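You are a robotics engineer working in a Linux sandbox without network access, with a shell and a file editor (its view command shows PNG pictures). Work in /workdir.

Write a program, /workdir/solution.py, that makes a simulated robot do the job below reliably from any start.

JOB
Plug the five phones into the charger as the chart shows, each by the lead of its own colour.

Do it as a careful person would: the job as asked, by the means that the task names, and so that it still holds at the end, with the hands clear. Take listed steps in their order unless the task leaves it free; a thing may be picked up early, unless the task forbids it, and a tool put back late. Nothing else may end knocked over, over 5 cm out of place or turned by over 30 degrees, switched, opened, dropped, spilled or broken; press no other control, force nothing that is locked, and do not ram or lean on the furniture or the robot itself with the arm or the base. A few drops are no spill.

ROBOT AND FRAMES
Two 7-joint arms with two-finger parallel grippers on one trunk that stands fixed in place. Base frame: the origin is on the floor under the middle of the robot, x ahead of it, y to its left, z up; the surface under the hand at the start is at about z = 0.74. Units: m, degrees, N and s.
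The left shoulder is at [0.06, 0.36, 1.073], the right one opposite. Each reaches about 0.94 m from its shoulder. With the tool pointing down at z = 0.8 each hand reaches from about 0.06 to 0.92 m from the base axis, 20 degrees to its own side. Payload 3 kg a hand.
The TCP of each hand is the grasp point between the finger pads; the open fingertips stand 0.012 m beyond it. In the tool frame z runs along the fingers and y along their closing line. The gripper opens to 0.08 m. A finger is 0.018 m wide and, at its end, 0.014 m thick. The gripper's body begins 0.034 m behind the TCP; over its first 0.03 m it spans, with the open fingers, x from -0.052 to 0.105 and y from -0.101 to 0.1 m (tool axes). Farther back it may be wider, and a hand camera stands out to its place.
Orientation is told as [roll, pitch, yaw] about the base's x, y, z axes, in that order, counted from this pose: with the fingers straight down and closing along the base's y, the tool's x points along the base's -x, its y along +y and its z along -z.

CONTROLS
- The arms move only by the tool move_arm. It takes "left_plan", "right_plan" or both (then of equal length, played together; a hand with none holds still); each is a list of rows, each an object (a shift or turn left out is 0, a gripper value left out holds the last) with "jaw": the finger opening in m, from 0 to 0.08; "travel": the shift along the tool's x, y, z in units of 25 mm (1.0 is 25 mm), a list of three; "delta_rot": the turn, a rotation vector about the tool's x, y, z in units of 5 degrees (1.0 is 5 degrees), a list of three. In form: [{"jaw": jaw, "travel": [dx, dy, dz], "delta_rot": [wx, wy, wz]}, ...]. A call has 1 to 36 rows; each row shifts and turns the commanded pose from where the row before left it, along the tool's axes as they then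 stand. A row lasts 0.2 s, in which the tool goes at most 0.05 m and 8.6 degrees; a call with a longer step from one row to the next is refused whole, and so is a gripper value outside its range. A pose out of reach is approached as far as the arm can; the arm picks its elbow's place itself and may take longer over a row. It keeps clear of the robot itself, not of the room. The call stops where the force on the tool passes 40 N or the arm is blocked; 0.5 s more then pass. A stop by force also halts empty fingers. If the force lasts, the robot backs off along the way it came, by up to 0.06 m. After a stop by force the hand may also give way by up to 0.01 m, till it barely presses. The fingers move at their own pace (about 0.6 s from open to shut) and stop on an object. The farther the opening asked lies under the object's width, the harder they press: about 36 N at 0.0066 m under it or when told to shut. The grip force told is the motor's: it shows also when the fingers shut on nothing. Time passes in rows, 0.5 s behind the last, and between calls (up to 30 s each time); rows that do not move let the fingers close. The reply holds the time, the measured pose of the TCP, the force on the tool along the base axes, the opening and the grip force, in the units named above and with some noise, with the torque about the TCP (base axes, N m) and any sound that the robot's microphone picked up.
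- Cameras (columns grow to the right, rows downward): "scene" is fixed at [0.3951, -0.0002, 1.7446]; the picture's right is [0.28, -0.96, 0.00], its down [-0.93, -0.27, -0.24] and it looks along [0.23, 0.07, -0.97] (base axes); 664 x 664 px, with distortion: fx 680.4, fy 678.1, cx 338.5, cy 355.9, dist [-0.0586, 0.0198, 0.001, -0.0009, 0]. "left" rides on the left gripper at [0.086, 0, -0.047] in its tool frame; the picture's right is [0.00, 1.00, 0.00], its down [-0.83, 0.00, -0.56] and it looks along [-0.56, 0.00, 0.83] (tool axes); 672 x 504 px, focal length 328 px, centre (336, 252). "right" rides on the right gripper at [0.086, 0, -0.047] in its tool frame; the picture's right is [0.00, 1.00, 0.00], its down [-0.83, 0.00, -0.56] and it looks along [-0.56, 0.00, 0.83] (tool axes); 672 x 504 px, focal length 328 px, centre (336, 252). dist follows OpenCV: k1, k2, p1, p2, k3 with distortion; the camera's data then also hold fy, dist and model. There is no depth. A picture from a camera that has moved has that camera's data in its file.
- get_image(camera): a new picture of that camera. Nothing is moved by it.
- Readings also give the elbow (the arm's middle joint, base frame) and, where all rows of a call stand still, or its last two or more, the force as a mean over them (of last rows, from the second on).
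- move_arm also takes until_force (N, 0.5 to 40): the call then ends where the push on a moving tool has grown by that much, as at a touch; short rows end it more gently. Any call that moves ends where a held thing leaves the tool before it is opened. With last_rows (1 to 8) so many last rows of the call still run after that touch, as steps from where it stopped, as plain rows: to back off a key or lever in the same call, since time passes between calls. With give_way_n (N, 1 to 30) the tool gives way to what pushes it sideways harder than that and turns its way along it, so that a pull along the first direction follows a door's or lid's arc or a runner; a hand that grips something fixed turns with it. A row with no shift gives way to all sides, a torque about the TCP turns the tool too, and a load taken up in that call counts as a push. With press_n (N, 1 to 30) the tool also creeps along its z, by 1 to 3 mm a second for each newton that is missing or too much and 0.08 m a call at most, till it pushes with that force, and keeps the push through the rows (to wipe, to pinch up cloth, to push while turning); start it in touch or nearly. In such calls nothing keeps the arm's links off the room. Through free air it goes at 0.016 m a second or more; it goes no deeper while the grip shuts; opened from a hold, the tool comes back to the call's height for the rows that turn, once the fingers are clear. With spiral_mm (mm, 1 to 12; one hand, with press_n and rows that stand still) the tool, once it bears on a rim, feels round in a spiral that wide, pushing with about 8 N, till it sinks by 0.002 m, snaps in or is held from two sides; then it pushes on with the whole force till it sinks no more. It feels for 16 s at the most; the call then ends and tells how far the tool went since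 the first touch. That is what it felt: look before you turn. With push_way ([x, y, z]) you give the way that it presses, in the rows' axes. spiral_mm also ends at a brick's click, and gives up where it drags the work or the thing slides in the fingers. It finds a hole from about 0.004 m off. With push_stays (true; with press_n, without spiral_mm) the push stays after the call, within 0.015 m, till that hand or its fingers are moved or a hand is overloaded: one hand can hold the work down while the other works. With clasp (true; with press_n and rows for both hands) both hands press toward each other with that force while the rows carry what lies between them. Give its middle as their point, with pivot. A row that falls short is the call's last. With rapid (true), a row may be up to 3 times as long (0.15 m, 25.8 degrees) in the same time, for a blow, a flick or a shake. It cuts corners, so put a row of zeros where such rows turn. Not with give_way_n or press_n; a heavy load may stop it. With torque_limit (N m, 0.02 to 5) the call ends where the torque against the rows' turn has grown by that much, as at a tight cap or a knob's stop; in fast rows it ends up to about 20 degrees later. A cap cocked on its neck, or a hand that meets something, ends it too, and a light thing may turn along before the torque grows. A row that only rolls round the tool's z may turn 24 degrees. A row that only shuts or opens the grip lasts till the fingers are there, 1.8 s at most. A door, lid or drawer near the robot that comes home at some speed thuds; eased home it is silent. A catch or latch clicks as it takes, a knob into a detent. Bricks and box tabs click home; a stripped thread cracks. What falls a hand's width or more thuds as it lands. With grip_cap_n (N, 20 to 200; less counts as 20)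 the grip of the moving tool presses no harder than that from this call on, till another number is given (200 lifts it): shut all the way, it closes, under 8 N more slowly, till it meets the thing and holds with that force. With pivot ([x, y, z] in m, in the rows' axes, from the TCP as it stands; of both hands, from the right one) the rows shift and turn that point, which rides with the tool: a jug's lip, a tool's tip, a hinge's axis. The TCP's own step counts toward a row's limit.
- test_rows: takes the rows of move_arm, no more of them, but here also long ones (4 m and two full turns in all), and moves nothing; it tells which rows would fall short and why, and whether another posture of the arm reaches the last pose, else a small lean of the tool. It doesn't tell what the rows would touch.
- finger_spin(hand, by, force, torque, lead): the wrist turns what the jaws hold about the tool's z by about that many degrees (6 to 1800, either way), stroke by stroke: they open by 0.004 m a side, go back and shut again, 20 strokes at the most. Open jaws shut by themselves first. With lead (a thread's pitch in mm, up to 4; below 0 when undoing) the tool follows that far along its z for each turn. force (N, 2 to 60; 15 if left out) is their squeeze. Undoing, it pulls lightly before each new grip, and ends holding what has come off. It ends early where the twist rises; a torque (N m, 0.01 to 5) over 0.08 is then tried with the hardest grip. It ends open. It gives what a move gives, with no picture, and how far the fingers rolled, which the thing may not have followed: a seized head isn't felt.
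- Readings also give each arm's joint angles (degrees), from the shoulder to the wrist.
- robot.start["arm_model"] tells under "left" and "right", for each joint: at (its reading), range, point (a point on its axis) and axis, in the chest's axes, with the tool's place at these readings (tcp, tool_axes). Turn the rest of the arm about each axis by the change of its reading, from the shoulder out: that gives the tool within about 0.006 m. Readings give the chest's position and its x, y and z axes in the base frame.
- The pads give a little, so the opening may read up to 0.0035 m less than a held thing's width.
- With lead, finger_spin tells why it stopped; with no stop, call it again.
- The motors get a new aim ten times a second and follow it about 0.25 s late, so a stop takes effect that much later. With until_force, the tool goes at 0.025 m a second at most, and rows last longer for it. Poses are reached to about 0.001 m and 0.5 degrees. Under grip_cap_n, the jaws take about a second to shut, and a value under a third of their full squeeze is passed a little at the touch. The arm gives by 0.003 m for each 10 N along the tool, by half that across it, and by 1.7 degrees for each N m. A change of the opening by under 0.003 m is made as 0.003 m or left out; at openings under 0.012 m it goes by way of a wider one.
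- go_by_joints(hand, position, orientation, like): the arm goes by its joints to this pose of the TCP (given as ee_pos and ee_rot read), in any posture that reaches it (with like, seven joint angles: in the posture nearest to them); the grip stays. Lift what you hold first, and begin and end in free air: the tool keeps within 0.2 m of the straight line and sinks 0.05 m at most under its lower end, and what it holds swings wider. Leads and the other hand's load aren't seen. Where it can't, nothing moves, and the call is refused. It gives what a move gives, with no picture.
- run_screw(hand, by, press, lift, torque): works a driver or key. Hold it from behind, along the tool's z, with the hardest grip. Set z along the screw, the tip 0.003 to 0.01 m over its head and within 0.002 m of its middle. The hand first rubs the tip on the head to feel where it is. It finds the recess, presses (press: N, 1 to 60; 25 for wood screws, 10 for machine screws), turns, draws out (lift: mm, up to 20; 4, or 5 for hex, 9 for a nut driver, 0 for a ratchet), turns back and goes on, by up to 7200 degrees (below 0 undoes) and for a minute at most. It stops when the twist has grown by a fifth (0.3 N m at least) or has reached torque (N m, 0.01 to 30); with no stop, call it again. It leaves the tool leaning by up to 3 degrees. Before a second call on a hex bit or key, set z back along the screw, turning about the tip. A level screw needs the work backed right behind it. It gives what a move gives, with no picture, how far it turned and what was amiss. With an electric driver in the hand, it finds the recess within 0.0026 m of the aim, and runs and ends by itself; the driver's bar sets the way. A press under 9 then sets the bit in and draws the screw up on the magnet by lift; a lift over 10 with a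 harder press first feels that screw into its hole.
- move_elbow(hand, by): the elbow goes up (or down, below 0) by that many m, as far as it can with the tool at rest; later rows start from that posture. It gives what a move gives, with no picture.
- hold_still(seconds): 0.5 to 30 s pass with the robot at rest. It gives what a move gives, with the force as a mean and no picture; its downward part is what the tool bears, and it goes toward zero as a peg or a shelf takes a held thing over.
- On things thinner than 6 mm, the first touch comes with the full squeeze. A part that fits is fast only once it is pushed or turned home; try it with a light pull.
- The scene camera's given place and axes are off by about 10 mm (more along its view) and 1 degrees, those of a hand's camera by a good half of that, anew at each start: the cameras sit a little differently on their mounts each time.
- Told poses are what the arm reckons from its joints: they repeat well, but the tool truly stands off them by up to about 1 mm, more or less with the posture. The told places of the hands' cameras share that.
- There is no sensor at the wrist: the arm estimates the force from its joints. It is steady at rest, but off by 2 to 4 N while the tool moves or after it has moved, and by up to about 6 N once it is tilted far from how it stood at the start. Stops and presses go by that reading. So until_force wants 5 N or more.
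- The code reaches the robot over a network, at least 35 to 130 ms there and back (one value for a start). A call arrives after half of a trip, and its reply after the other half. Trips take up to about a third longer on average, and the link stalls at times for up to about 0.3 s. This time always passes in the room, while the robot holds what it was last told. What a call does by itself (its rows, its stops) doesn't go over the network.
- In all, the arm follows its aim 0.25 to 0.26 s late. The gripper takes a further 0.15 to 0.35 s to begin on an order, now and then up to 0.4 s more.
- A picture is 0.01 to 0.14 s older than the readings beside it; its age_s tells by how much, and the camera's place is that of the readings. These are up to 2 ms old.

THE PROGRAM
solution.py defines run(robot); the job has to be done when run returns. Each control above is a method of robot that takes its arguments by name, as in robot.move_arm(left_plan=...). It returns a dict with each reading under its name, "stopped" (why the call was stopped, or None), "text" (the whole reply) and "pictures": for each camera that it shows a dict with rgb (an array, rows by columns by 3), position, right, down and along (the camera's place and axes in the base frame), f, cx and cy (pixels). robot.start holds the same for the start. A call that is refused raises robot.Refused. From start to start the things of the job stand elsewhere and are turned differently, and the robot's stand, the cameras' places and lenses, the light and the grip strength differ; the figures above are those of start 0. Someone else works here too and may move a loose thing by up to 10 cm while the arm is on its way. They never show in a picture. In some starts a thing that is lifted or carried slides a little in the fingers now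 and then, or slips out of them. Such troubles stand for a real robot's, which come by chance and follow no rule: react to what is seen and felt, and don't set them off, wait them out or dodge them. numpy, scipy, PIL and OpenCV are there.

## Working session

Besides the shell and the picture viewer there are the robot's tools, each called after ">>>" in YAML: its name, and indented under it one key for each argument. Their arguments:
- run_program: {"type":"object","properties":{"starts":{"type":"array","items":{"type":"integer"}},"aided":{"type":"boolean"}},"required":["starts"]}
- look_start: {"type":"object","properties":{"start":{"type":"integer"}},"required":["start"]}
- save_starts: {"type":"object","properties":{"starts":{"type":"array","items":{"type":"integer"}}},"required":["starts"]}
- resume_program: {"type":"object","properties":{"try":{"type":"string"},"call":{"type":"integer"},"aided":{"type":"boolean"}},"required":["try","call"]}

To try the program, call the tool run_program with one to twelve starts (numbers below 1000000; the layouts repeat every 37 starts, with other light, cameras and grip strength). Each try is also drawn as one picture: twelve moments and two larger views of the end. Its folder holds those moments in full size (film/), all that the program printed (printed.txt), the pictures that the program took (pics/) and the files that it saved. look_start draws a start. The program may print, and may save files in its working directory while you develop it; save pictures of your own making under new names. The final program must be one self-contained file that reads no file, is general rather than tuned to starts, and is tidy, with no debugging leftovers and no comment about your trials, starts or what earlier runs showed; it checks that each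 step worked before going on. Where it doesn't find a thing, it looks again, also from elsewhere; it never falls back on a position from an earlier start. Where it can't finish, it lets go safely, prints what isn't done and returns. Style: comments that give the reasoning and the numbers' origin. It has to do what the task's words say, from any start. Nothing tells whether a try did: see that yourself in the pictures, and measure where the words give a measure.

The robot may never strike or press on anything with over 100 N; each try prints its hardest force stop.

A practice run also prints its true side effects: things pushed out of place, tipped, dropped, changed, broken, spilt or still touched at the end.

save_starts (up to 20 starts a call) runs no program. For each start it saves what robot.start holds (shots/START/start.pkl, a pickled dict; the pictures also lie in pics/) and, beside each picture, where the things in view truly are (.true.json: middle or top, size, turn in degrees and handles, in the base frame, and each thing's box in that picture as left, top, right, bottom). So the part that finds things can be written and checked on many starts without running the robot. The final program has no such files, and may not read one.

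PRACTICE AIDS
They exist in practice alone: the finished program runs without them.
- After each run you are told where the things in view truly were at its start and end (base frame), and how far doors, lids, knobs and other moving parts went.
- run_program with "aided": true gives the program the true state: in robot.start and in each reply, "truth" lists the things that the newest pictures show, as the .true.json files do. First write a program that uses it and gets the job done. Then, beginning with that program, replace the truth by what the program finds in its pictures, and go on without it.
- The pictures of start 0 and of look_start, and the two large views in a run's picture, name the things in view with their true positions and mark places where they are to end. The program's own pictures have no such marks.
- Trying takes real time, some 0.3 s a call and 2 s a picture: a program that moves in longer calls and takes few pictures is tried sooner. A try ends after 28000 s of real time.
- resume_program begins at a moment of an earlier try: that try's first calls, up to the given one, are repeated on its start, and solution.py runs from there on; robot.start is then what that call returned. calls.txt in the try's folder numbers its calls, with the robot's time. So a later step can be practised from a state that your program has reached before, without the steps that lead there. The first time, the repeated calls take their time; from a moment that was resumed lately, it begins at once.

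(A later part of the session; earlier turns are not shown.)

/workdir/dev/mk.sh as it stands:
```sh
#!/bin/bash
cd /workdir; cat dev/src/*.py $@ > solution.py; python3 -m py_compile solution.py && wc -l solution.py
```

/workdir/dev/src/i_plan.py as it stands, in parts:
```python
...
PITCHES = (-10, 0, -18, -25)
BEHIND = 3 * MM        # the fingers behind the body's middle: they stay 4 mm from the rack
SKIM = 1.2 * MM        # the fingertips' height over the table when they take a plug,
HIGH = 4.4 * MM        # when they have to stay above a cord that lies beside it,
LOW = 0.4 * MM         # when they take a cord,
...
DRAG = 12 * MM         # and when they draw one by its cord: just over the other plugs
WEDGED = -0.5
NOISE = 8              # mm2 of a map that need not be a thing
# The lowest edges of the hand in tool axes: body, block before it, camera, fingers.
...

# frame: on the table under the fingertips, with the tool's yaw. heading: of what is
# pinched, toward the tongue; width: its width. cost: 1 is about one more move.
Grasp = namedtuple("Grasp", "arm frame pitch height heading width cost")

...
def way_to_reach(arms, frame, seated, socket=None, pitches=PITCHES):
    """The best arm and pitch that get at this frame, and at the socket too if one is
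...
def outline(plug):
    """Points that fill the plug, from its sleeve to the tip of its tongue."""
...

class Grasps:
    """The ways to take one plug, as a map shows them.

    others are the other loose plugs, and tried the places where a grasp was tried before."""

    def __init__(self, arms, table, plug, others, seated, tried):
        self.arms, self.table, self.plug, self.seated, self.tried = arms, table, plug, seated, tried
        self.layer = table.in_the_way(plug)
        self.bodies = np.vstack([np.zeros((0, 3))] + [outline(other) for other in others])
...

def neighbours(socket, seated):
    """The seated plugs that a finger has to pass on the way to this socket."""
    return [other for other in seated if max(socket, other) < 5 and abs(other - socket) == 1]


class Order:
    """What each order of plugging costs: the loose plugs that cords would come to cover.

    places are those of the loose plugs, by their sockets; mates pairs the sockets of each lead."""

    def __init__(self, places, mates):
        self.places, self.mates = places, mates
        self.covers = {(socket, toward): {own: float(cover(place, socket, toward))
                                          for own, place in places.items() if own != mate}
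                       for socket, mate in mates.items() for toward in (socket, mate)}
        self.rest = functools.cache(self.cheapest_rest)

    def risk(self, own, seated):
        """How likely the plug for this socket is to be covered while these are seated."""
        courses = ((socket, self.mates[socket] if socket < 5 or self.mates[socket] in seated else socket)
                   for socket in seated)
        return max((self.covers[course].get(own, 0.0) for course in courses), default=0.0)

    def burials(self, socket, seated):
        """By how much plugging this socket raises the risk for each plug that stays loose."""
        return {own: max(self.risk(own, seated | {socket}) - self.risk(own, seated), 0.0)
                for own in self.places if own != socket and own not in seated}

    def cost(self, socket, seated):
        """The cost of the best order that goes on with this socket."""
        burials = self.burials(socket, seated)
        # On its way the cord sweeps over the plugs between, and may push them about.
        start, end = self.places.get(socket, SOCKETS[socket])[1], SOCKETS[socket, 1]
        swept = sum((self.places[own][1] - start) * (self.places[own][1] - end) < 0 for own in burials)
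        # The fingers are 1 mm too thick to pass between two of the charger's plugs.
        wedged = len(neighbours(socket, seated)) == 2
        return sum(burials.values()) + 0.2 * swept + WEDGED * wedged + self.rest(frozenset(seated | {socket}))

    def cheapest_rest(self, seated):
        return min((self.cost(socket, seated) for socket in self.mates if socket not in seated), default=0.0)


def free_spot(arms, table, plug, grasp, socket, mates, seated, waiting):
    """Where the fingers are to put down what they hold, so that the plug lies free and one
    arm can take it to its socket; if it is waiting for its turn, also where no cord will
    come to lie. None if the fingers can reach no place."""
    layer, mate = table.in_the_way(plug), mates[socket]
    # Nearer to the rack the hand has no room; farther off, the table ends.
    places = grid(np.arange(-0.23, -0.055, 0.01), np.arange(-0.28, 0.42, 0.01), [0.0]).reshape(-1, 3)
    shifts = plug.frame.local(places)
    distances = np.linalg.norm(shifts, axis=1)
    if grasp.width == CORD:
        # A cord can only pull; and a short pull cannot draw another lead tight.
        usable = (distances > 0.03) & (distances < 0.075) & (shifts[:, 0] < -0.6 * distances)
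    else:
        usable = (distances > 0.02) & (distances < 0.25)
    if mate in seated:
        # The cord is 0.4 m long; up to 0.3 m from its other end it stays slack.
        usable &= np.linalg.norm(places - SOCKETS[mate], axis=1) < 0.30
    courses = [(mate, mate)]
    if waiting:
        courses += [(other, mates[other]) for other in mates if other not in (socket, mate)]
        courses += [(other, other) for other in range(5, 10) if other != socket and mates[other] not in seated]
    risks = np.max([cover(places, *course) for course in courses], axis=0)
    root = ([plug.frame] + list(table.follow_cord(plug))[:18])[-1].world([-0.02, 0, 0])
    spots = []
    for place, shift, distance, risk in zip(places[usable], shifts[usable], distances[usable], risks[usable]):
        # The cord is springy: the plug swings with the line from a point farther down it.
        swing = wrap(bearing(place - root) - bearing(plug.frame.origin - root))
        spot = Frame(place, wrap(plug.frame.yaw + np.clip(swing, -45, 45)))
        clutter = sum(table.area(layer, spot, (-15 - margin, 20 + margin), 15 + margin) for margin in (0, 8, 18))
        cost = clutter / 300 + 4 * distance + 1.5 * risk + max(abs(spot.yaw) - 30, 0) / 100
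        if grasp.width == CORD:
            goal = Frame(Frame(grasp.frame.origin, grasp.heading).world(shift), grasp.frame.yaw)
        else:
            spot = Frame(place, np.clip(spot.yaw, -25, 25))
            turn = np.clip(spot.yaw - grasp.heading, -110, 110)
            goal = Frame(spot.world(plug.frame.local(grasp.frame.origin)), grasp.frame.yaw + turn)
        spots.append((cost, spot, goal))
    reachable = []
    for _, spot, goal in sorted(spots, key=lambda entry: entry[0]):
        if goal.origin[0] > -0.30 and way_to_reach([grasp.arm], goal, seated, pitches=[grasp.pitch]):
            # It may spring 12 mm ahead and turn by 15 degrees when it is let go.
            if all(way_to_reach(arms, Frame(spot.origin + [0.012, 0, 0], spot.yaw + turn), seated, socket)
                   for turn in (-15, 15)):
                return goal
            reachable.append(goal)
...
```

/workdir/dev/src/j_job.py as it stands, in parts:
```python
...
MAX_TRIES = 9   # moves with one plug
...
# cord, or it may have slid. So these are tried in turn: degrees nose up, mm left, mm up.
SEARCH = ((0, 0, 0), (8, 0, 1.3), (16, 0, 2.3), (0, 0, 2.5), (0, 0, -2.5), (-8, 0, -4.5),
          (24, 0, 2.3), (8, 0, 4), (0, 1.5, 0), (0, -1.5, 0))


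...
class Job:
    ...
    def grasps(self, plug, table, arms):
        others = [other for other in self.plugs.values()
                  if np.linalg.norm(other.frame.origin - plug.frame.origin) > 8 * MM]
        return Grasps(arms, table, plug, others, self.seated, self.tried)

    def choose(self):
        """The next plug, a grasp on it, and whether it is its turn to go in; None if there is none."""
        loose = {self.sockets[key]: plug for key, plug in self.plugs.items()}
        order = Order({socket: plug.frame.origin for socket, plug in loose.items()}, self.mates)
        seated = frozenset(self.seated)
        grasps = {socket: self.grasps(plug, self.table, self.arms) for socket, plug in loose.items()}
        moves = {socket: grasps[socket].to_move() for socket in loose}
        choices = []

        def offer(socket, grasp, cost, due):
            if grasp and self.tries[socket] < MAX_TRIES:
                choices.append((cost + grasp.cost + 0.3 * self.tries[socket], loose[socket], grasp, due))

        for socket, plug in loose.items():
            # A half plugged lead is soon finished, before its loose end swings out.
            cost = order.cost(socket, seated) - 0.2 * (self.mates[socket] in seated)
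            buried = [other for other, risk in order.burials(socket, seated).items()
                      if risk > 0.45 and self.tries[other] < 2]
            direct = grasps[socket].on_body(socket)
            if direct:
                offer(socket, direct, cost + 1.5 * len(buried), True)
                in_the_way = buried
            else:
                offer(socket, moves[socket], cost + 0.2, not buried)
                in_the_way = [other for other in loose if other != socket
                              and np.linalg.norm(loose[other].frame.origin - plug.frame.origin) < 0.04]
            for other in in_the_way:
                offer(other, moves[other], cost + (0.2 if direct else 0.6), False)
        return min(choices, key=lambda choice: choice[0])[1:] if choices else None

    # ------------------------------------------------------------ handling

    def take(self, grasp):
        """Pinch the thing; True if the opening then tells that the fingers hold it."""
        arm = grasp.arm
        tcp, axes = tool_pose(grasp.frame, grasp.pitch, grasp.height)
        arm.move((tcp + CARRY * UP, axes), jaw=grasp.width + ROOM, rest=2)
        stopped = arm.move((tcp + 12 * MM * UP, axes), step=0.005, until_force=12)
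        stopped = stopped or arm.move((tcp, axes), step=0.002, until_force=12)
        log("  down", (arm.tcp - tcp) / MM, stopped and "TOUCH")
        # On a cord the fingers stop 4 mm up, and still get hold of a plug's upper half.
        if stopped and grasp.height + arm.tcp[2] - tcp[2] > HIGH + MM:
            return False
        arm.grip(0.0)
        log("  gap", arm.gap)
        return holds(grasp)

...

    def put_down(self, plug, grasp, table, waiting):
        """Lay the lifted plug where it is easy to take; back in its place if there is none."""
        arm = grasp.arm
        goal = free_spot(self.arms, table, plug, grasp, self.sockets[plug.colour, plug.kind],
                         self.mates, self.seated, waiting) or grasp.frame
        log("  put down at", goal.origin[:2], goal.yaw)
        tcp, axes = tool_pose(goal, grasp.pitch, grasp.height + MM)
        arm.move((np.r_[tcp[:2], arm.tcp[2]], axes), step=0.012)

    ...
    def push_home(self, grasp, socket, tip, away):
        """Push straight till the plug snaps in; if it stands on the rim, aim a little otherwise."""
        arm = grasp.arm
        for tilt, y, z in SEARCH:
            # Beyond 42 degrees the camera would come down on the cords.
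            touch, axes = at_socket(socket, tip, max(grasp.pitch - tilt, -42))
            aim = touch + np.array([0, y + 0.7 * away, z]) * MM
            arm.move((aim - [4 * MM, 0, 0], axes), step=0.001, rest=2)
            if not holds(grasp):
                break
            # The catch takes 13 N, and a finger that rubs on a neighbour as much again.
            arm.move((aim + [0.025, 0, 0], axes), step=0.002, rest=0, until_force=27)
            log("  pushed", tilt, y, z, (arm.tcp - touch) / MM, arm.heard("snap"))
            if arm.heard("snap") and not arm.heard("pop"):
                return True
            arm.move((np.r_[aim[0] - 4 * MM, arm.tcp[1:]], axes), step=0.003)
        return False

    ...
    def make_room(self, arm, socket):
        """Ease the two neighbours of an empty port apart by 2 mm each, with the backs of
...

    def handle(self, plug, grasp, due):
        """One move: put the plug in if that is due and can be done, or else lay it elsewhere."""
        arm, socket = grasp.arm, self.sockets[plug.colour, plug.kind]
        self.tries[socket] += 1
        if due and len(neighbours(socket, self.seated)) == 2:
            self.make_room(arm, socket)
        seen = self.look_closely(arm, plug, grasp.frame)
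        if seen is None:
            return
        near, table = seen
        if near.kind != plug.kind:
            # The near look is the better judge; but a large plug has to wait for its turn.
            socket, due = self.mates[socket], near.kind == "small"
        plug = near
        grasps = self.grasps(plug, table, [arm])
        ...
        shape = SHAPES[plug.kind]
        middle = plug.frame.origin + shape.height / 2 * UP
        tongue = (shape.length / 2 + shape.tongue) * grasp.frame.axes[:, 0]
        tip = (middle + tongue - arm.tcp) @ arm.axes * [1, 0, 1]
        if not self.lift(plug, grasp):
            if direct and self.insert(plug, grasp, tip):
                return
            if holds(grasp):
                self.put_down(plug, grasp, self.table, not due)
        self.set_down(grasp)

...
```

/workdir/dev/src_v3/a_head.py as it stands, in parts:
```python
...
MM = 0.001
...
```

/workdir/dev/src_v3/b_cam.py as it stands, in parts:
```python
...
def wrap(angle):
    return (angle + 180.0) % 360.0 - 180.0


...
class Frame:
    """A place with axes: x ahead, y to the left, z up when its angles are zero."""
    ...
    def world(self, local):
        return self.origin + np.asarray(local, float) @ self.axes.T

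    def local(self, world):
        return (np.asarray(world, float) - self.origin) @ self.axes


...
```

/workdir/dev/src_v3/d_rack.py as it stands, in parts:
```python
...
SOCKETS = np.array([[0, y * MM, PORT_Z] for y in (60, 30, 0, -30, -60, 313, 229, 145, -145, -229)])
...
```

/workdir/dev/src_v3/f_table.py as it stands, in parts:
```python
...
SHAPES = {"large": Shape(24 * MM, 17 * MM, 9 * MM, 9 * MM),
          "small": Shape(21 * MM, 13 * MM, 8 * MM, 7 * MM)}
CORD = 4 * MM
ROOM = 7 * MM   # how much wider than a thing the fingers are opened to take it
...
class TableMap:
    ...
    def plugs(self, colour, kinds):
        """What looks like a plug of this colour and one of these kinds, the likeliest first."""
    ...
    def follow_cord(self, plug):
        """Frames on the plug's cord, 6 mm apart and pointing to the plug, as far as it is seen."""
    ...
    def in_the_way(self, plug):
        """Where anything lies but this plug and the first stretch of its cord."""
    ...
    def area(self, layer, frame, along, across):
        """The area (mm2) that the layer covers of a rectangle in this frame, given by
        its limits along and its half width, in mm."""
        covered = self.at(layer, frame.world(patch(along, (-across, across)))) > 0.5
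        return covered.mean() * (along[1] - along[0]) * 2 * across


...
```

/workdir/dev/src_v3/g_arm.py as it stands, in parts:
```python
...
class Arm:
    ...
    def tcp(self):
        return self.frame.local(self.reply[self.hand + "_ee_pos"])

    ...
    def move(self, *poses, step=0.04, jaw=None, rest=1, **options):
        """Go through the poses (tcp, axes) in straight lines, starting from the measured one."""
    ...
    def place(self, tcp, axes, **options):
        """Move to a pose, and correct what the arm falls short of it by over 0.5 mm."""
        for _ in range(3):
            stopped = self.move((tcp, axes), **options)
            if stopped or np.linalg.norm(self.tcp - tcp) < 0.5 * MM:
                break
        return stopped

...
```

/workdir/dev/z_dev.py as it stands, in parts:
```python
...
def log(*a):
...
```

>>> run_program:
  starts: [17,20,21,27]
  aided: true

```text
start 17: the program ran to its end; ended at 1003 s after 547 calls; force stops 0; side effects: none; picture: runs/022_start17/film.png
truly, at the start (base frame, m): red charging lead middle [0.524, 0.229, 0.743]; red small plug middle [0.645, 0.175, 0.744], turned -126.0 degrees; red large plug middle [0.611, 0.122, 0.744], turned -128.0 degrees; yellow charging lead middle [0.632, 0.181, 0.742]; yellow small plug middle [0.763, 0.164, 0.744], turned -114.0 degrees; yellow large plug middle [0.746, 0.102, 0.744], turned -113.0 degrees; green charging lead middle [0.62, -0.013, 0.742]; green small plug middle [0.736, 0.058, 0.744], turned -72.0 degrees; green large plug middle [0.756, -0.003, 0.744], turned -72.0 degrees; blue charging lead middle [0.538, -0.192, 0.743]; blue small plug middle [0.661, -0.201, 0.744], turned -75.0 degrees; blue large plug middle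 [0.671, -0.135, 0.744], turned -78.0 degrees; white charging lead middle [0.523, -0.277, 0.743]; white small plug middle [0.661, -0.337, 0.744], turned -105.0 degrees; white large plug middle [0.64, -0.271, 0.744], turned -108.0 degrees; phone body middle [0.577, -0.618, 0.748], turned -90.0 degrees
truly, at the end (base frame, m): red charging lead middle [0.663, 0.064, 0.758]; red small plug middle [0.776, 0.207, 0.774], turned -89.0 degrees; red large plug middle [0.776, -0.046, 0.774], turned -90.0 degrees; yellow charging lead middle [0.659, 0.022, 0.757]; yellow small plug middle [0.776, 0.123, 0.774], turned -90.0 degrees; yellow large plug middle [0.776, -0.105, 0.774], turned -92.0 degrees; green charging lead middle [0.647, -0.015, 0.755]; green small plug middle [0.776, 0.039, 0.774], turned -90.0 degrees; green large plug middle [0.775, -0.074, 0.774], turned -99.0 degrees; blue charging lead middle [0.646, -0.271, 0.766]; blue small plug middle [0.776, -0.251, 0.774], turned -90.0 degrees; blue large plug middle [0.724, -0.184, 0.748], turned -29.0 degrees; white charging lead middle [0.655, -0.241, 0.761]; white small plug middle [0.776, -0.335, 0.774], turned -89.0 degrees; white large plug middle [0.776, -0.136, 0.774], turned -89.0 degrees; phone body middle [0.577, -0.618, 0.748], turned -90.0 degrees
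truly, parts that move: brown box right front ear turns from 90 (shut) to 0 (open) degrees: -0 at the start, -0 to -0 on the way, -0 at the end
Not done (no plug that is due can be seen and taken). Plugs that are not in: blue large.
moves 23 {2: 2, 3: 2, 4: 9, 8: 4}

start 20: the program ran to its end; ended at 855 s after 487 calls; force stops 0; side effects: none; picture: runs/022_start20/film.png
truly, at the start (base frame, m): red charging lead middle [0.446, 0.198, 0.743]; red small plug middle [0.55, 0.28, 0.744], turned -56.0 degrees; red large plug middle [0.571, 0.245, 0.745], turned -60.0 degrees; yellow charging lead middle [0.494, 0.155, 0.743]; yellow small plug middle [0.625, 0.175, 0.744], turned -99.0 degrees; yellow large plug middle [0.625, 0.114, 0.745], turned -89.0 degrees; green charging lead middle [0.547, 0.082, 0.743]; green small plug middle [0.679, 0.069, 0.744], turned -105.0 degrees; green large plug middle [0.662, 0.008, 0.744], turned -107.0 degrees; blue charging lead middle [0.52, -0.177, 0.743]; blue small plug middle [0.644, -0.13, 0.744], turned -62.0 degrees; blue large plug middle [0.614, -0.075, 0.744], turned -59.0 degrees; white charging lead middle [0.585, -0.183, 0.743]; white small plug middle [0.712, -0.226, 0.744], turned -95.0 degrees; white large plug middle [0.72, -0.163, 0.744], turned -97.0 degrees; phone screen middle [0.619, -0.518, 0.751], turned -90.0 degrees
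truly, at the end (base frame, m): red charging lead middle [0.61, 0.183, 0.759]; red small plug middle [0.726, 0.307, 0.774], turned -90.0 degrees; red large plug middle [0.726, 0.055, 0.774], turned -91.0 degrees; yellow charging lead middle [0.606, 0.115, 0.758]; yellow small plug middle [0.726, 0.223, 0.774], turned -90.0 degrees; yellow large plug middle [0.726, -0.004, 0.774], turned -97.0 degrees; green charging lead middle [0.604, 0.105, 0.755]; green small plug middle [0.726, 0.139, 0.774], turned -90.0 degrees; green large plug middle [0.726, 0.024, 0.774], turned -89.0 degrees; blue charging lead middle [0.596, -0.118, 0.754]; blue small plug middle [0.726, -0.151, 0.773], turned -89.0 degrees; blue large plug middle [0.726, -0.067, 0.774], turned -84.0 degrees; white charging lead middle [0.568, -0.21, 0.75]; white small plug middle [0.726, -0.235, 0.774], turned -90.0 degrees; white large plug middle [0.64, -0.201, 0.754], turned -141.0 degrees; phone body middle [0.527, -0.518, 0.748], turned -90.0 degrees
Not done (no plug that is due can be seen and taken). Plugs that are not in: white large.
moves 19 {3: 9, 8: 2}

start 21: the program ran to its end; ended at 531 s after 290 calls; force stops 0; side effects: none; picture: runs/022_start21/film.png
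truly, at the start (base frame, m): red charging lead middle [0.527, 0.312, 0.742]; red small plug middle [0.659, 0.34, 0.744], turned -92.0 degrees; red large plug middle [0.657, 0.276, 0.744], turned -92.0 degrees; yellow charging lead middle [0.562, 0.191, 0.742]; yellow small plug middle [0.695, 0.216, 0.744], turned -93.0 degrees; yellow large plug middle [0.692, 0.152, 0.744], turned -93.0 degrees; green charging lead middle [0.53, 0.086, 0.742]; green small plug middle [0.653, 0.031, 0.744], turned -128.0 degrees; green large plug middle [0.614, -0.02, 0.744], turned -128.0 degrees; blue charging lead middle [0.583, -0.132, 0.742]; blue small plug middle [0.722, -0.132, 0.744], turned -68.0 degrees; blue large plug middle [0.698, -0.072, 0.744], turned -68.0 degrees; white charging lead middle [0.466, -0.192, 0.742]; white small plug middle [0.585, -0.258, 0.744], turned -105.0 degrees; white large plug middle [0.602, -0.196, 0.744], turned -105.0 degrees; boxed battery middle [0.649, 0.51, 0.748], turned -90.0 degrees
truly, at the end (base frame, m): red charging lead middle [0.61, 0.18, 0.756]; red small plug middle [0.726, 0.307, 0.774], turned -90.0 degrees; red large plug middle [0.726, 0.055, 0.774], turned -94.0 degrees; yellow charging lead middle [0.617, 0.137, 0.759]; yellow small plug middle [0.726, 0.223, 0.774], turned -90.0 degrees; yellow large plug middle [0.726, -0.005, 0.773], turned -94.0 degrees; green charging lead middle [0.599, 0.064, 0.757]; green small plug middle [0.726, 0.139, 0.774], turned -90.0 degrees; green large plug middle [0.726, 0.024, 0.774], turned -90.0 degrees; blue charging lead middle [0.599, -0.089, 0.755]; blue small plug middle [0.726, -0.151, 0.774], turned -90.0 degrees; blue large plug middle [0.726, -0.067, 0.774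], turned -85.0 degrees; white charging lead middle [0.603, -0.137, 0.757]; white small plug middle [0.726, -0.235, 0.774], turned -90.0 degrees; white large plug middle [0.726, -0.036, 0.773], turned -90.0 degrees; phone body middle [0.527, -0.518, 0.748], turned -90.0 degrees
truly, parts that move: brown box right side turns from 90 (shut) to 0 (open) degrees: 0 at the start, 0 to 0 on the way, 0 at the end
All five phones are plugged in as the chart shows.
moves 11 {7: 2}

start 27: the program ran to its end; ended at 502 s after 278 calls; force stops 0; side effects: none; picture: runs/022_start27/film.png
truly, at the start (base frame, m): red charging lead middle [0.6, 0.31, 0.742]; red small plug middle [0.724, 0.257, 0.744], turned -127.0 degrees; red large plug middle [0.688, 0.205, 0.744], turned -126.0 degrees; yellow charging lead middle [0.54, 0.201, 0.742]; yellow small plug middle [0.667, 0.154, 0.744], turned -124.0 degrees; yellow large plug middle [0.632, 0.101, 0.744], turned -124.0 degrees; green charging lead middle [0.542, 0.041, 0.742]; green small plug middle [0.676, 0.029, 0.744], turned -109.0 degrees; green large plug middle [0.656, -0.032, 0.744], turned -109.0 degrees; blue charging lead middle [0.541, -0.075, 0.742]; blue small plug middle [0.648, -0.158, 0.744], turned -114.0 degrees; blue large plug middle [0.675, -0.1, 0.744], turned -114.0 degrees; white charging lead middle [0.577, -0.201, 0.742]; white small plug middle [0.705, -0.236, 0.744], turned -96.0 degrees; white large plug middle [0.712, -0.173, 0.744], turned -96.0 degrees; boxed battery middle [0.649, 0.46, 0.748], turned -90.0 degrees
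truly, at the end (base frame, m): red charging lead middle [0.61, 0.13, 0.757]; red small plug middle [0.726, 0.257, 0.773], turned -90.0 degrees; red large plug middle [0.726, 0.005, 0.774], turned -91.0 degrees; yellow charging lead middle [0.607, 0.058, 0.757]; yellow small plug middle [0.726, 0.173, 0.774], turned -90.0 degrees; yellow large plug middle [0.726, -0.056, 0.774], turned -90.0 degrees; green charging lead middle [0.597, 0.034, 0.754]; green small plug middle [0.726, 0.089, 0.774], turned -90.0 degrees; green large plug middle [0.725, -0.027, 0.774], turned -86.0 degrees; blue charging lead middle [0.597, -0.151, 0.755]; blue small plug middle [0.726, -0.201, 0.774], turned -90.0 degrees; blue large plug middle [0.726, -0.116, 0.774], turned -88.0 degrees; white charging lead middle [0.602, -0.197, 0.758]; white small plug middle [0.726, -0.285, 0.774], turned -90.0 degrees; white large plug middle [0.725, -0.088, 0.774], turned -81.0 degrees; phone body middle [0.527, -0.568, 0.748], turned -90.0 degrees
All five phones are plugged in as the chart shows.
moves 10 {}
```

```bash
cd /workdir; python3 dev/lg.py -q runs/022_start*
```

```text
022_start17: wS | bL | #2 wL -102,-150,-8 R D p-10 no7 (8,0,1.3)no2 (16,0,2.3)no2 (0,0,2.5)OK9 | gL | gS | rS | #6 rL -176,230,-34 R D p-10 high no3 (8,0,1.3)no2 (16,0,2.3)no2 (0,0,2.5)OK9 | #7 yL -16,205,0 L [spread 0.0224] MOVE p-10 ->-93,180,1 | yS | #9 yL -85,175,14 R [spread 0.0205] D p-10 high OK9 | #10 bS -17,-68,-23 R cord MOVEcord@-152,-43 p0 c1.4 gap2.5 ->-206,-88,-9 [not plugged blue large] | #11 bL -84,-35,-6 R D p-10 high c0.2 no-1 (8,0,1.3)no1 (16,0,2.3)no0 (0,0,2.5)no-1 (0,0,-2.5)no-1 (-8,0,-4.5)no-1 (24,0,2.3)no0 (8,0,4)no-1 (0,1.5,0)OK8 | #12 bS -25,-64,-6 R cord MOVEcord@-72,-60 p0 c1.2 gap1.9 ->-141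,-32,0 [not plugged blue large] | bS | #14 bL -17,-121,33 R cord MOVEcord@-73,-142 p0 c0.8 gap2.5 ->-117,-92,0 [not plugged white large] [not plugged blue small] | bS | #16 wL -191,-7,75 R D p-10 no6 (8,0,1.3)no2 (16,0,2.3)no2 (0,0,2.5)OK9 | #17 bL -56,-70,77 R cord MOVEcord@-61,-96 p-10 c0.5 gap1.3 ->-107,-134,76 | #18 bL -61,-89,55 R nearl0.56 nearl0.54 D p-10 gap8.4 | #19 bL -60,-86,54 R nearl0.55 D p-10 c1.0 gap8.2 | #20 bL -57,-87,46 R nearl0.54 D p-10 c1.0 gap8.4 | #21 bL -57,-84,47 R nearl0.54 D p-10 c1.0 gap8.4 | #22 bL -60,-80,57 R nearl0.54 D p-10 c2.0 gap8.4 | #23 | #24 | #25
022_start20: rS | gL | wS | bL | #4 wL -18,-156,-7 R nearl0.75 D p-18 no-1 (8,0,1.3)no1 (16,0,2.3)no2 (0,0,2.5)no2 (0,0,-2.5)no3 (-8,0,-4.5)no2 (24,0,2.3)no11 (8,0,4)no16 (0,1.5,0)no16 (0,-1.5,0)no16 ->-63,-179,-21 | yL | gS | rL | yS | #9 bS -59,-55,47 R cord MOVEcord@-97,-93 p0 c0.8 gap2.7 ->-105,-158,41 | bS | #11 wL -52,-192,-41 R cord [spread 0.0201] nearl0.78 MOVEcord@-86,-164 p-10 c1.0 gap2.4 ->-125,-159,-31 | #12 wL -96,-193,-63 R [spread 0.0204] nearl0.76 D p-10 high gap18.0 | #13 wL -95,-194,-62 R [spread 0.0204] nearl0.70 D p-10 high c1.1 gap18.0 | #14 wL -93,-194,-60 R [spread 0.0204] nearl0.70 D p-10 high c2.1 gap18.0 | #15 wL -94,-193,-60 R [spread 0.0207] nearl0.72 D p-10 high c3.1 gap18.0 | #16 wL -93,-194,-60 R [spread 0.0207] nearl0.71 D p-10 high c4.1 gap18.0 | #17 wL -94,-193,-60 R [spread 0.0211] nearl0.70 D p-10 high c5.1 gap18.0 | #18 wL -94,-193,-60 R [spread 0.0207] nearl0.71 D p-10 high c6.1 gap18.0 | #19 | #20 | #21
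022_start21: rS | bL | bS | wS | yS | rL | #6 gS -83,38,-37 L WAIT MOVE p-18 ->-63,110,-7 | yL | #8 wL -134,-189,-19 R [spread 0.0201] D p-10 high OK10 | #9 gL -123,-12,-37 L [spread 0.0209] D p-10 high OK10 | #10 gS -59,98,-1 L cord D p-25 t10 c0.1 OK5 | #11
022_start27: wS | bL | #2 wL -26,-117,-5 R D p-10 no1 (8,0,1.3)no2 (16,0,2.3)no2 (0,0,2.5)no2 (0,0,-2.5)no7 (-8,0,-4.5)OK11 | bS | gL | gS | #6 yL -106,159,-34 R [spread 0.0206] D p-10 high OK12 | yS | rL | rS | #10
```

```bash
cd /workdir; cat > dev/ps.py <<'E'
import sys,re,glob,collections
def nums(l): return [float(x) for x in re.findall(r'-?\d+\.?\d*(?:e-?\d+)?',l)]
PORT=dict(red=0,green=1,yellow=2,white=3,blue=4)
T=collections.defaultdict(list)
for d in sys.argv[1:]:
    blocks=open(d+'/log.txt').read().split('== survey')[1:]
    for b in blocks:
        L=b.split('\n'); seated=eval(L[0][L[0].index('['):L[0].index(']')+1])
        P=[l for l in L if 'pushed' in l]
        if not P: continue
        w=L[1].split(); g=nums([l for l in L if 'grasp' in l][0]); nr=nums([l for l in L if 'near' in l][-1])
        behind=round(((g[0]-nr[0])**2+(g[1]-nr[1])**2)**.5*1e3/3)*3
        nb=[s-PORT[w[0]] for s in seated if s<5 and abs(s-PORT[w[0]])==1] if w[1]=='large' else []
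        n=nums(P[0]); hand='L' if 'left' in L[1] else 'R'
        T[w[1],str(nb),hand].append(('+' if 'True' in P[0] else '-')+'%.0f'%n[-3]+('' if 'True' in P[0] else '(%.1f,%.1f)'%(n[-2],n[-1]))+('h' if g[4]>3 else '')+('r' if behind>5 else '')+('' if g[3]==-10 else 'p%d'%-g[3]))
for k in sorted(T):
    v=T[k]; print(k,sum(x[0]=='+' for x in v),'/',len(v),' '.join(v if k[0]=='large' and k[1]!='[]' else [x for x in v if x[0]=='-']))
E
python3 dev/ps.py runs/019_* runs/020_* runs/022_*
```

```text
('large', '[-1, 1]', 'L') 1 / 1 +10hr
('large', '[-1, 1]', 'R') 3 / 3 +9hr +10hr +12hr
('large', '[-1]', 'L') 0 / 4 --0(-0.9,1.5) -4(-0.5,-0.0) -6(-0.6,-0.2) -7(-0.5,-0.1)
('large', '[-1]', 'R') 25 / 33 +9 +8 +9 +10h +9 +9 +9h +8 +9p18 +8 +8h +9h +6hr +9h +9 -4(0.1,1.6) -2(-0.1,2.7)p25 -1(0.6,1.5)p18 -4(0.4,1.9) -2(-0.2,0.4) -2(-0.1,-0.5)r +9 +9 +9 +9hr +9h +9h +10 +9 +10h --1(-1.1,0.5)h -6(-0.2,0.3) +10h
('large', '[1]', 'L') 16 / 16 +10h +9 +10p25 +10p18 +9 +9 +9 +9 +9 +10 +9 +9 +9h +10 +10 +10
('large', '[1]', 'R') 18 / 36 -7(0.6,-0.0) +10 +10 -8(0.8,0.3) +9 -6(0.4,0.8)hp25 +8h +11h +10h +10 +8 +9 -8(0.4,0.2) -1(1.1,0.3) -5(0.6,0.2) -4(0.6,0.6) -8(0.3,0.3)p25 -5(0.4,-0.2)p18 -5(0.2,0.3)h -4(0.0,-0.2) +9 +9hr +9p18 +9 +8h +9 -4(0.4,0.3) +8h +8hr -0(1.5,-1.0) +9 -6(0.1,-0.1) -7(0.7,0.1) -3(0.2,0.0)h --1(1.4,-0.2)p18 -1(0.7,-0.0)
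('large', '[]', 'L') 6 / 6 
('large', '[]', 'R') 21 / 21 
('small', '[]', 'L') 60 / 60 
('small', '[]', 'R') 50 / 52 -3(0.6,0.2)h -11(-0.2,-3.0)
```

```bash
cd /workdir; python3 - <<'E'
p='dev/src/i_plan.py'; s=open(p).read()
s=s.replace('WEDGED = -0.5\n','')
s=s.replace('''# frame: on the table under the fingertips, with the tool's yaw. heading: of what is
# pinched, toward the tongue; width: its width. cost: 1 is about one more move.
Grasp = namedtuple("Grasp", "arm frame pitch height heading width cost")''','''# frame: on the table under the fingertips, with the tool's yaw. heading: of what is pinched,
# toward the tongue; width: its width; opening: of the fingers before. cost: 1 is about a move.
Grasp = namedtuple("Grasp", "arm frame pitch height heading width opening cost")''')
a=s.index('class Grasps:'); b=s.index('def free_spot(')
s=s[:a]+'''def neighbours(socket, seated):
    """The seated plugs that a finger has to pass on the way to this socket."""
    return [other for other in seated if max(socket, other) < 5 and abs(other - socket) == 1]


class Grasps:
    """The ways to take one plug, as a map shows them.

    mate is the socket of the lead's other end, others are the other loose plugs, and tried
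    the places where a grasp was tried before."""

    def __init__(self, arms, table, plug, mate, others, seated, tried):
        self.arms, self.table, self.plug, self.mate = arms, table, plug, mate
        self.seated, self.tried = seated, tried
        self.layer = table.in_the_way(plug)
        self.bodies = np.vstack([np.zeros((0, 3))] + [outline(other) for other in others])

    def clutter(self, frame, width):
        """What lies on a thing of this width, beside it, and under the fingers (mm2), with
        fingers of 18 by 14 mm and a margin of 1.5 mm; None if they would land on a plug."""
        inner = (width + ROOM) / 2 / MM + 1.5
        x, y, _ = frame.local(self.bodies).T / MM
        if np.any((abs(x) < 10.5) & (abs(y) < inner + 14)):
            return None
        areas = [self.table.area(self.layer, frame, (-11, 11), across)
                 for across in (width / 2 / MM - 1, inner, inner + 14)]
        return np.diff(areas, prepend=0)

    def repeats(self, frame):
        return sum(np.linalg.norm(frame.origin - place) < 4 * MM for place in self.tried)

    def on_body(self, socket=None):
        """The best grasp on the body, or None. With a socket, one from which the same
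        arm can push the plug home."""
        width, heading = SHAPES[self.plug.kind].width, self.plug.frame.yaw
        # The fingers are 1 mm too thick for the gap to a neighbour in the charger; far back
        # and high up on the plug they rub least. There they have to be nearly upright.
        narrow = socket is not None and neighbours(socket, self.seated)
        holds = [(BEHIND, PITCHES, 0.3 if narrow else 0.0), (9 * MM, PITCHES[:2], 0.1)]
        # The closing fingers turn a plug by 10 degrees; that can keep the hand off the rack.
        turns = [(0, 0.0), (-10 * np.sign(heading), 0.15)]
        if socket is None:
            holds.append((-5 * MM, PITCHES, 0.2))
            turns.append((-180 * np.sign(heading), 0.3))
        elif len(narrow) == 2:
            holds.pop(0)
        grasps = []
        for (behind, pitches, worse), (turn, skew) in itertools.product(holds, turns):
            frame = Frame(self.plug.frame.world([-behind, 0, 0]), heading + turn)
            clutter = self.clutter(frame, width)
            way = clutter is not None and way_to_reach(self.arms, frame, self.seated, socket, pitches)
            # A cord on the plug would be caught between plug and palm, and be carried along.
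            if not way or socket is not None and clutter[0] > NOISE:
                continue
            over, beside, under = clutter
            cost = worse + skew + 1.5 * (over > NOISE) + beside / 200 + under / 600 + self.repeats(frame)
            height = HIGH if narrow or beside + under > NOISE else SKIM
            grasps.append(Grasp(way[0], frame, way[1], height, frame.yaw - 180 * round(turn / 180),
                                width, width + ROOM, cost))
        return min(grasps, key=lambda grasp: grasp.cost, default=None)

    def on_cord(self):
        """The best grasp on the cord, near the plug and well away from other cords, or None."""
        grasps = []
        for rank, along in enumerate(self.table.follow_cord(self.plug)):
            if self.mate in self.seated:
                x, y, _ = along.origin - SOCKETS[self.mate]
                # Beside the lead's seated end, its two stretches cannot be told apart.
                if x > -0.13 and abs(y) < 0.015 and abs(along.yaw) < 35:
                    break
                if x > -0.11 and abs(y) < 0.025:
                    continue
            yaw = wrap(2 * along.yaw) / 2
            # Taken askew, the cord bends between the fingers, and the hand keeps off the rack.
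            for skew in (skew for skew in (0, 18, 36) if skew <= abs(yaw) + 5):
                frame = Frame(along.origin, yaw - skew * np.sign(yaw))
                span = CORD + 18 * MM * np.tan(np.radians(skew))
                clutter = self.clutter(frame, span + 2 * MM)
                if clutter is None or clutter[0] + clutter[1] > NOISE / 2:
                    continue
                way = way_to_reach(self.arms, frame, self.seated, pitches=sorted(PITCHES, key=abs))
                if way and self.table.at(self.table.seen, frame.origin) > 0.5:
                    cost = 0.5 + 0.05 * rank + skew / 120 + clutter[2] / 30 + self.repeats(frame)
                    grasps.append(Grasp(way[0], frame, way[1], LOW, along.yaw, CORD, span + ROOM, cost))
        return min(grasps, key=lambda grasp: grasp.cost, default=None)

    def to_move(self):
        """The best grasp that is good enough to bring the plug to a better place, or None."""
        return min(filter(None, (self.on_body(), self.on_cord())), key=lambda grasp: grasp.cost, default=None)


# ---------------------------------------------------------------- planning the order

def cover(places, start, end):
    """How likely (0 to 1) a plug at each of these places is to have a cord in its way that
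    leaves the rack at y = start, and whose other end is at y = end."""
    # A lead hangs in a parabola about 0.19 m deep; this is its first half.
    share = np.linspace(0, 1, 30)
    course = np.column_stack([-0.02 - 0.17 * share, start + (end - start) / 2 * (1 - np.sqrt(1 - share))])
    distance = np.linalg.norm(np.asarray(places)[..., None, :2] - course, axis=-1).min(axis=-1)
    # The open fingers take up 26 mm to each side, and a cord lies some 15 mm off that line.
    return np.exp(-(distance / 0.04) ** 2)


def swept(y, start, end):
    """How likely a plug at y is to be dragged along by a cord that goes from start to end."""
    return 0.8 * ((y - start) * (y - end) < 0)


class Order:
    """What each order of plugging costs: the loose plugs that cords would sweep or cover.

    places are those of the loose plugs, by their sockets; mates pairs the sockets of each lead."""

    def __init__(self, places, mates):
        self.places, self.mates = places, mates
        self.threats = functools.cache(self.threats)
        self.best = functools.cache(self.best)

    def hazard(self, places, socket, last):
        """How likely plugs at these places are to suffer when this socket is plugged;
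        last tells that the lead's other end is in by then."""
        mate, goal = self.mates[socket], SOCKETS[socket, 1]
        start, end = (self.places.get(own, SOCKETS[own])[1] for own in (socket, mate))
        end = SOCKETS[mate, 1] if last else end
        return np.max([swept(places[..., 1], start, goal), cover(places, goal, end),
                       last * cover(places, end, goal)], axis=0)

    def threats(self, socket, last):
        return {own: float(self.hazard(place, socket, last)) for own, place in self.places.items()
                if own not in (socket, self.mates[socket])}

    def threatened(self, socket, seated):
        """The hazard for each plug that is still loose when this socket is plugged."""
        threats = self.threats(socket, self.mates[socket] in seated)
        return {own: hazard for own, hazard in threats.items() if own not in seated}

    def cost(self, socket, seated):
        """The cost of the best order that goes on with this socket."""
        # Carrying one end of a lead pushes its loose end toward the rack. It is hardest to
        # get back from under the charger's close cords, so the phones come first.
        early = (socket < 5) * sum(phone not in seated for phone in range(5, 10))
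        wedged = len(neighbours(socket, seated)) == 2
        return (sum(self.threatened(socket, seated).values()) + 0.5 * early + 0.4 * wedged
                + self.best(seated | {socket})[0])

    def best(self, seated):
        """The cost of the best order from here on, and its first socket."""
        return min(((self.cost(socket, seated), socket) for socket in self.mates if socket not in seated),
                   default=(0.0, None))

    def exposure(self, own, socket, seated, places):
        """What it costs if the plug for the socket own waits at each of these places, in
        the best order that goes on with the given socket."""
        mate = SOCKETS[self.mates[own], 1]
        total = cover(places, mate, mate)
        while socket != own:
            if socket != self.mates[own]:
                total = total + self.hazard(places, socket, self.mates[socket] in seated)
            seated = seated | {socket}
            socket = self.best(seated)[1]
        return total + sum(swept(self.places[other][1], places[:, 1], SOCKETS[own, 1])
                           for other in self.threatened(own, seated))


'''+s[b:]
s=s.replace('''def free_spot(arms, table, plug, grasp, socket, mates, seated, waiting):
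    """Where the fingers are to put down what they hold, so that the plug lies free and one
    arm can take it to its socket; if it is waiting for its turn, also where no cord will
    come to lie. None if the fingers can reach no place."""
    layer, mate = table.in_the_way(plug), mates[socket]
''','''def free_spot(arms, table, plug, grasp, socket, mate, seated, exposure):
    """Where the fingers are to put down what they hold, so that the plug lies free, has
    little exposure (a function of places) and can be taken to its socket by one arm.
    None if the fingers can reach no place."""
    layer = table.in_the_way(plug)
''')
a=s.index('    if mate in seated:\n        # The cord is 0.4'); b=s.index('    root = (')
s=s[:a]+'''    # The cord is 0.4 m long; up to 0.3 m from its other end it stays slack.
    slack = 0.3
    if mate in seated:
        usable &= np.linalg.norm(places - SOCKETS[mate], axis=1) < slack
        # Where the cord is held, less of it is left; a bent stretch is a fifth longer than it spans.
        slack = min(slack, 0.35 - 1.2 * np.linalg.norm(grasp.frame.origin - plug.frame.origin))
    risks = exposure(places)
'''+s[b:]
s=s.replace('''        spots.append((cost, spot, goal))''','''        if mate not in seated or np.linalg.norm(goal.origin - SOCKETS[mate]) < slack:
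            spots.append((cost, spot, goal))''')
open(p,'w').write(s)

p='dev/src/j_job.py'; s=open(p).read()
s=s.replace('''SEARCH = ((0, 0, 0), (8, 0, 1.3), (16, 0, 2.3), (0, 0, 2.5), (0, 0, -2.5), (-8, 0, -4.5),
          (24, 0, 2.3), (8, 0, 4), (0, 1.5, 0), (0, -1.5, 0))
''','''SEARCH = ((0, 0, 0), (0, 0, 2), (8, 0, 1.3), (16, 0, 2.3), (0, 0, -2.5), (0, 1.5, 0), (0, -1.5, 0),
          (-8, 0, -4.5), (23, 0, 2.3))
# A move: a plug, a grasp on it, whether it is to go in now, and the exposure of places for it.
Move = namedtuple("Move", "plug grasp due exposure")
''')
s=s.replace('return Grasps(arms, table, plug, others, self.seated, self.tried)','''mate = self.mates[self.sockets[plug.colour, plug.kind]]
        return Grasps(arms, table, plug, mate, others, self.seated, self.tried)''')
a=s.index('    def choose('); b=s.index('    # ------------------------------------------------------------ handling')
s=s[:a]+'''    def choose(self):
        """The best next move, or None if there is none."""
        loose = {self.sockets[key]: plug for key, plug in self.plugs.items()}
        order = Order({socket: plug.frame.origin for socket, plug in loose.items()}, self.mates)
        seated = frozenset(self.seated)
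        grasps = {socket: self.grasps(plug, self.table, self.arms) for socket, plug in loose.items()}
        shifts = {socket: grasps[socket].to_move() for socket in loose}
        moves = []
        for socket, plug in loose.items():
            threatened = [other for other, hazard in order.threatened(socket, seated).items()
                          if hazard > 0.4 and self.tries[other] < 3]
            direct = grasps[socket].on_body(socket)
            if direct:
                offers = [(socket, direct, 1.5 * len(threatened), True)]
                offers += [(other, shifts[other], 0.1, False) for other in threatened]
            else:
                offers = [(socket, shifts[socket], 0.0, not threatened)]
                offers += [(other, shifts[other], 0.6, False) for other in loose if other != socket
                           and np.linalg.norm(loose[other].frame.origin - plug.frame.origin) < 0.04]
            for own, grasp, cost, due in offers:
                if grasp and self.tries[own] < MAX_TRIES:
                    cost += order.cost(socket, seated) + grasp.cost + 0.2 * self.tries[own]
                    exposure = functools.partial(order.exposure, own, socket, seated)
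                    moves.append((cost, Move(loose[own], grasp, due, exposure)))
        return min(moves, key=lambda entry: entry[0])[1] if moves else None

'''+s[b:]
s=s.replace('jaw=grasp.width + ROOM, rest=2','jaw=grasp.opening, rest=2')
s=s.replace('''    def put_down(self, plug, grasp, table, waiting):
        """Lay the lifted plug where it is easy to take; back in its place if there is none."""
        arm = grasp.arm
        goal = free_spot(self.arms, table, plug, grasp, self.sockets[plug.colour, plug.kind],
                         self.mates, self.seated, waiting) or grasp.frame
''','''    def carry_aside(self, plug, grasp, exposure):
        """Bring the lifted plug over a place where it is easy to take, or else back over its own."""
        arm, socket = grasp.arm, self.sockets[plug.colour, plug.kind]
        goal = free_spot(self.arms, self.table, plug, grasp, socket, self.mates[socket],
                         self.seated, exposure) or grasp.frame
''')
s=s.replace('self.put_down(plug, grasp, self.table, not due)','self.carry_aside(plug, grasp, exposure)').replace('def handle(self, plug, grasp, due):','def handle(self, plug, grasp, due, exposure):')
s=s.replace('''            arm.move((np.r_[aim[0] - 4 * MM, arm.tcp[1:]], axes), step=0.003)
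''','''            # Tongue and give of the arm make 12 mm at most; more, and the plug has slid in the fingers.
            slid = arm.tcp[0] - touch[0] > 10 * MM
            arm.move((np.r_[aim[0] - 4 * MM, arm.tcp[1:]], axes), step=0.003)
            if slid:
                break
''')
s=s.replace('''        if due and len(neighbours(socket, self.seated)) == 2:
            self.make_room(arm, socket)
''','''        if due and grasp.width > CORD and len(neighbours(socket, self.seated)) == 2:
            self.make_room(arm, socket)
        elif len(neighbours(socket, self.seated)) == 2:
            due = False
''')
open(p,'w').write(s)
E
dev/mk.sh dev/z_dev.py; cat dev/t14.py
```

```text
1378 solution.py
from lib import *
import lib; lib.log=lib.snap=lambda *a:None
import time
class Rb: start=pickle.load(open('/workdir/shots/0/start.pkl','rb'))
def fake(d,k):
    d='/workdir/runs/'+d; views=survey_views(d,k); st=pickle.load(open(d+'/state.pkl','rb'))
    arms=[Arm(Rb,h) for h in SIDE]
    for a,v in zip(arms,views): a.frame=Frame(*st['frames'][a.hand]); a.look_from=lambda *x,v=v:v
    job=Job(arms,st['sockets']); job.seated=set(eval(''.join([l for l in open(d+'/log.txt') if l.startswith('== survey')][k].split()[3:-2])))
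    job.survey(); return job
if __name__=='__main__':
  for a in sys.argv[1:]:
    d,k=a.split(':'); t=time.time(); job=fake(d,int(k)); t1=time.time(); plug,g,due=job.choose(); t2=time.time()
    s=job.sockets[plug.colour,plug.kind]
    goal=free_spot(job.arms,job.table,plug,g,s,job.mates,job.seated,not due)
    print(a,plug.colour,plug.kind,plug.frame.origin[:2],due,g.arm.hand,g.pitch,g.height,g.width,round(g.cost,2),goal and (goal.origin[:2],goal.yaw),'%.1f %.1f %.1f'%(t1-t,t2-t1,time.time()-t2))
```

```bash
cd /workdir; python3 - <<'E'
p='dev/t14.py'; s=open(p).read()
s=s.replace('plug,g,due=job.choose(); t2=time.time()','m=job.choose(); t2=time.time()\n    if m is None: print(a,None); continue\n    plug,g,due,ex=m').replace('job.mates,job.seated,not due)','job.mates[s],job.seated,ex)').replace('g.pitch,g.height,g.width','g.frame.origin[:2],round(g.frame.yaw),g.pitch,g.height,g.width')
open(p,'w').write(s)
p='dev/src/j_job.py'; s=open(p).read()
s=s.replace('''            # Tongue and give of the arm make 12 mm at most; more, and the plug has slid in the fingers.''','''            # A tongue is 9 mm long at most; gone farther without a snap, the plug has slid in the fingers.''')
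open(p,'w').write(s)
E
dev/mk.sh dev/z_dev.py; cd dev; python3 t14.py 020_start17:{0,1,2} 020_start18:{0,3,8} 020_start22:{0,1,11} 020_start20:{0,11} 020_start23:8
```

```text
1378 solution.py
020_start17:0 white small [-0.1266 -0.2306] True right [-0.1295 -0.2298] -14 -10 0.0012 0.013000000000000001 0.0 (array([-0.1228, -0.2489]), np.float64(-20.725650358836873)) 1.8 0.9 0.2
020_start17:1 blue small [-0.1228 -0.0969] True right [-0.1255 -0.0981] 24 -10 0.0012 0.013000000000000001 0.0 (array([-0.103 , -0.1305]), np.float64(9.734170295221531)) 1.6 0.9 0.3
020_start17:2 green small [-0.0509  0.1626] True left [-0.0538  0.1617] 18 -10 0.0012 0.013000000000000001 0.0 (array([-0.0729,  0.1492]), np.float64(14.75098755972229)) 1.5 0.9 0.4
020_start18:0 red small [-0.0652  0.3023] True left [-0.0681  0.3014] 16 -10 0.0012 0.013000000000000001 0.0 (array([-0.0827,  0.3187]), np.float64(25.0)) 1.6 1.0 0.3
020_start18:3 red large [-0.0468  0.2411] False left [-0.0496  0.2402] 16 -10 0.0012 0.017 0.0 (array([-0.0627,  0.3787]), np.float64(25.0)) 1.3 0.8 0.3
020_start18:8 blue large [-0.0199 -0.0106] True left [-0.0786  0.0233] -22 -18 0.0004 0.004 0.85 (array([-0.1221,  0.0352]), np.float64(-21.75)) 0.9 0.3 0.0
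020_start22:0 red small [-0.0151  0.321 ] True left [-0.0181  0.3213] -6 -10 0.0012 0.013000000000000001 0.0 (array([-0.063 ,  0.3205]), np.float64(-9.215836914706784)) 1.8 0.9 0.3
020_start22:1 white small [-0.1243 -0.2414] True right [-0.1272 -0.2406] -16 -10 0.0012 0.013000000000000001 0.0 (array([-0.1128, -0.259 ]), np.float64(-20.10043835510777)) 1.6 0.8 0.2
020_start22:11 None
020_start20:0 red small [-0.1866  0.2833] True left [-0.1891  0.2816] 34 -10 0.0012 0.013000000000000001 0.0 (array([-0.2127,  0.2687]), np.float64(25.0)) 1.8 0.9 0.3
020_start20:11 None
020_start23:8 green large [-0.028   0.0812] True right [-0.0814 -0.0007] 30 -25 0.0004 0.004 1.25 (array([-0.1171, -0.0148]), np.float64(30.375)) 0.9 0.3 0.1
```

```bash
cd /workdir; python3 - <<'E'
p='dev/src/i_plan.py'; s=open(p).read()
a=s.index('        mate = SOCKETS[self.mates[own], 1]\n        total'); b=s.index('def free_spot(')
s=s[:a]+'''        mate, goal = SOCKETS[[self.mates[own], own], 1]
        worst = cover(places, mate, mate)
        while socket != own:
            if socket != self.mates[own]:
                worst = np.maximum(worst, self.hazard(places, socket, self.mates[socket] in seated))
            seated = seated | {socket}
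            socket = self.best(seated)[1]
        # From there its own cord will sweep the plugs that are left, and may cross itself.
        harm = sum(swept(self.places[other][1], places[:, 1], goal) for other in self.threatened(own, seated))
        return worst + harm + 0.3 * swept(mate, places[:, 1], goal)


'''+s[b:]
open(p,'w').write(s)
E
dev/mk.sh dev/z_dev.py; cd dev; python3 t14.py 020_start18:3
```

```text
1379 solution.py
020_start18:3 red large [-0.0468  0.2411] False left [-0.0496  0.2402] 16 -10 0.0012 0.017 0.0 (array([-0.1027,  0.2587]), np.float64(25.0)) 1.3 0.8 0.3
```

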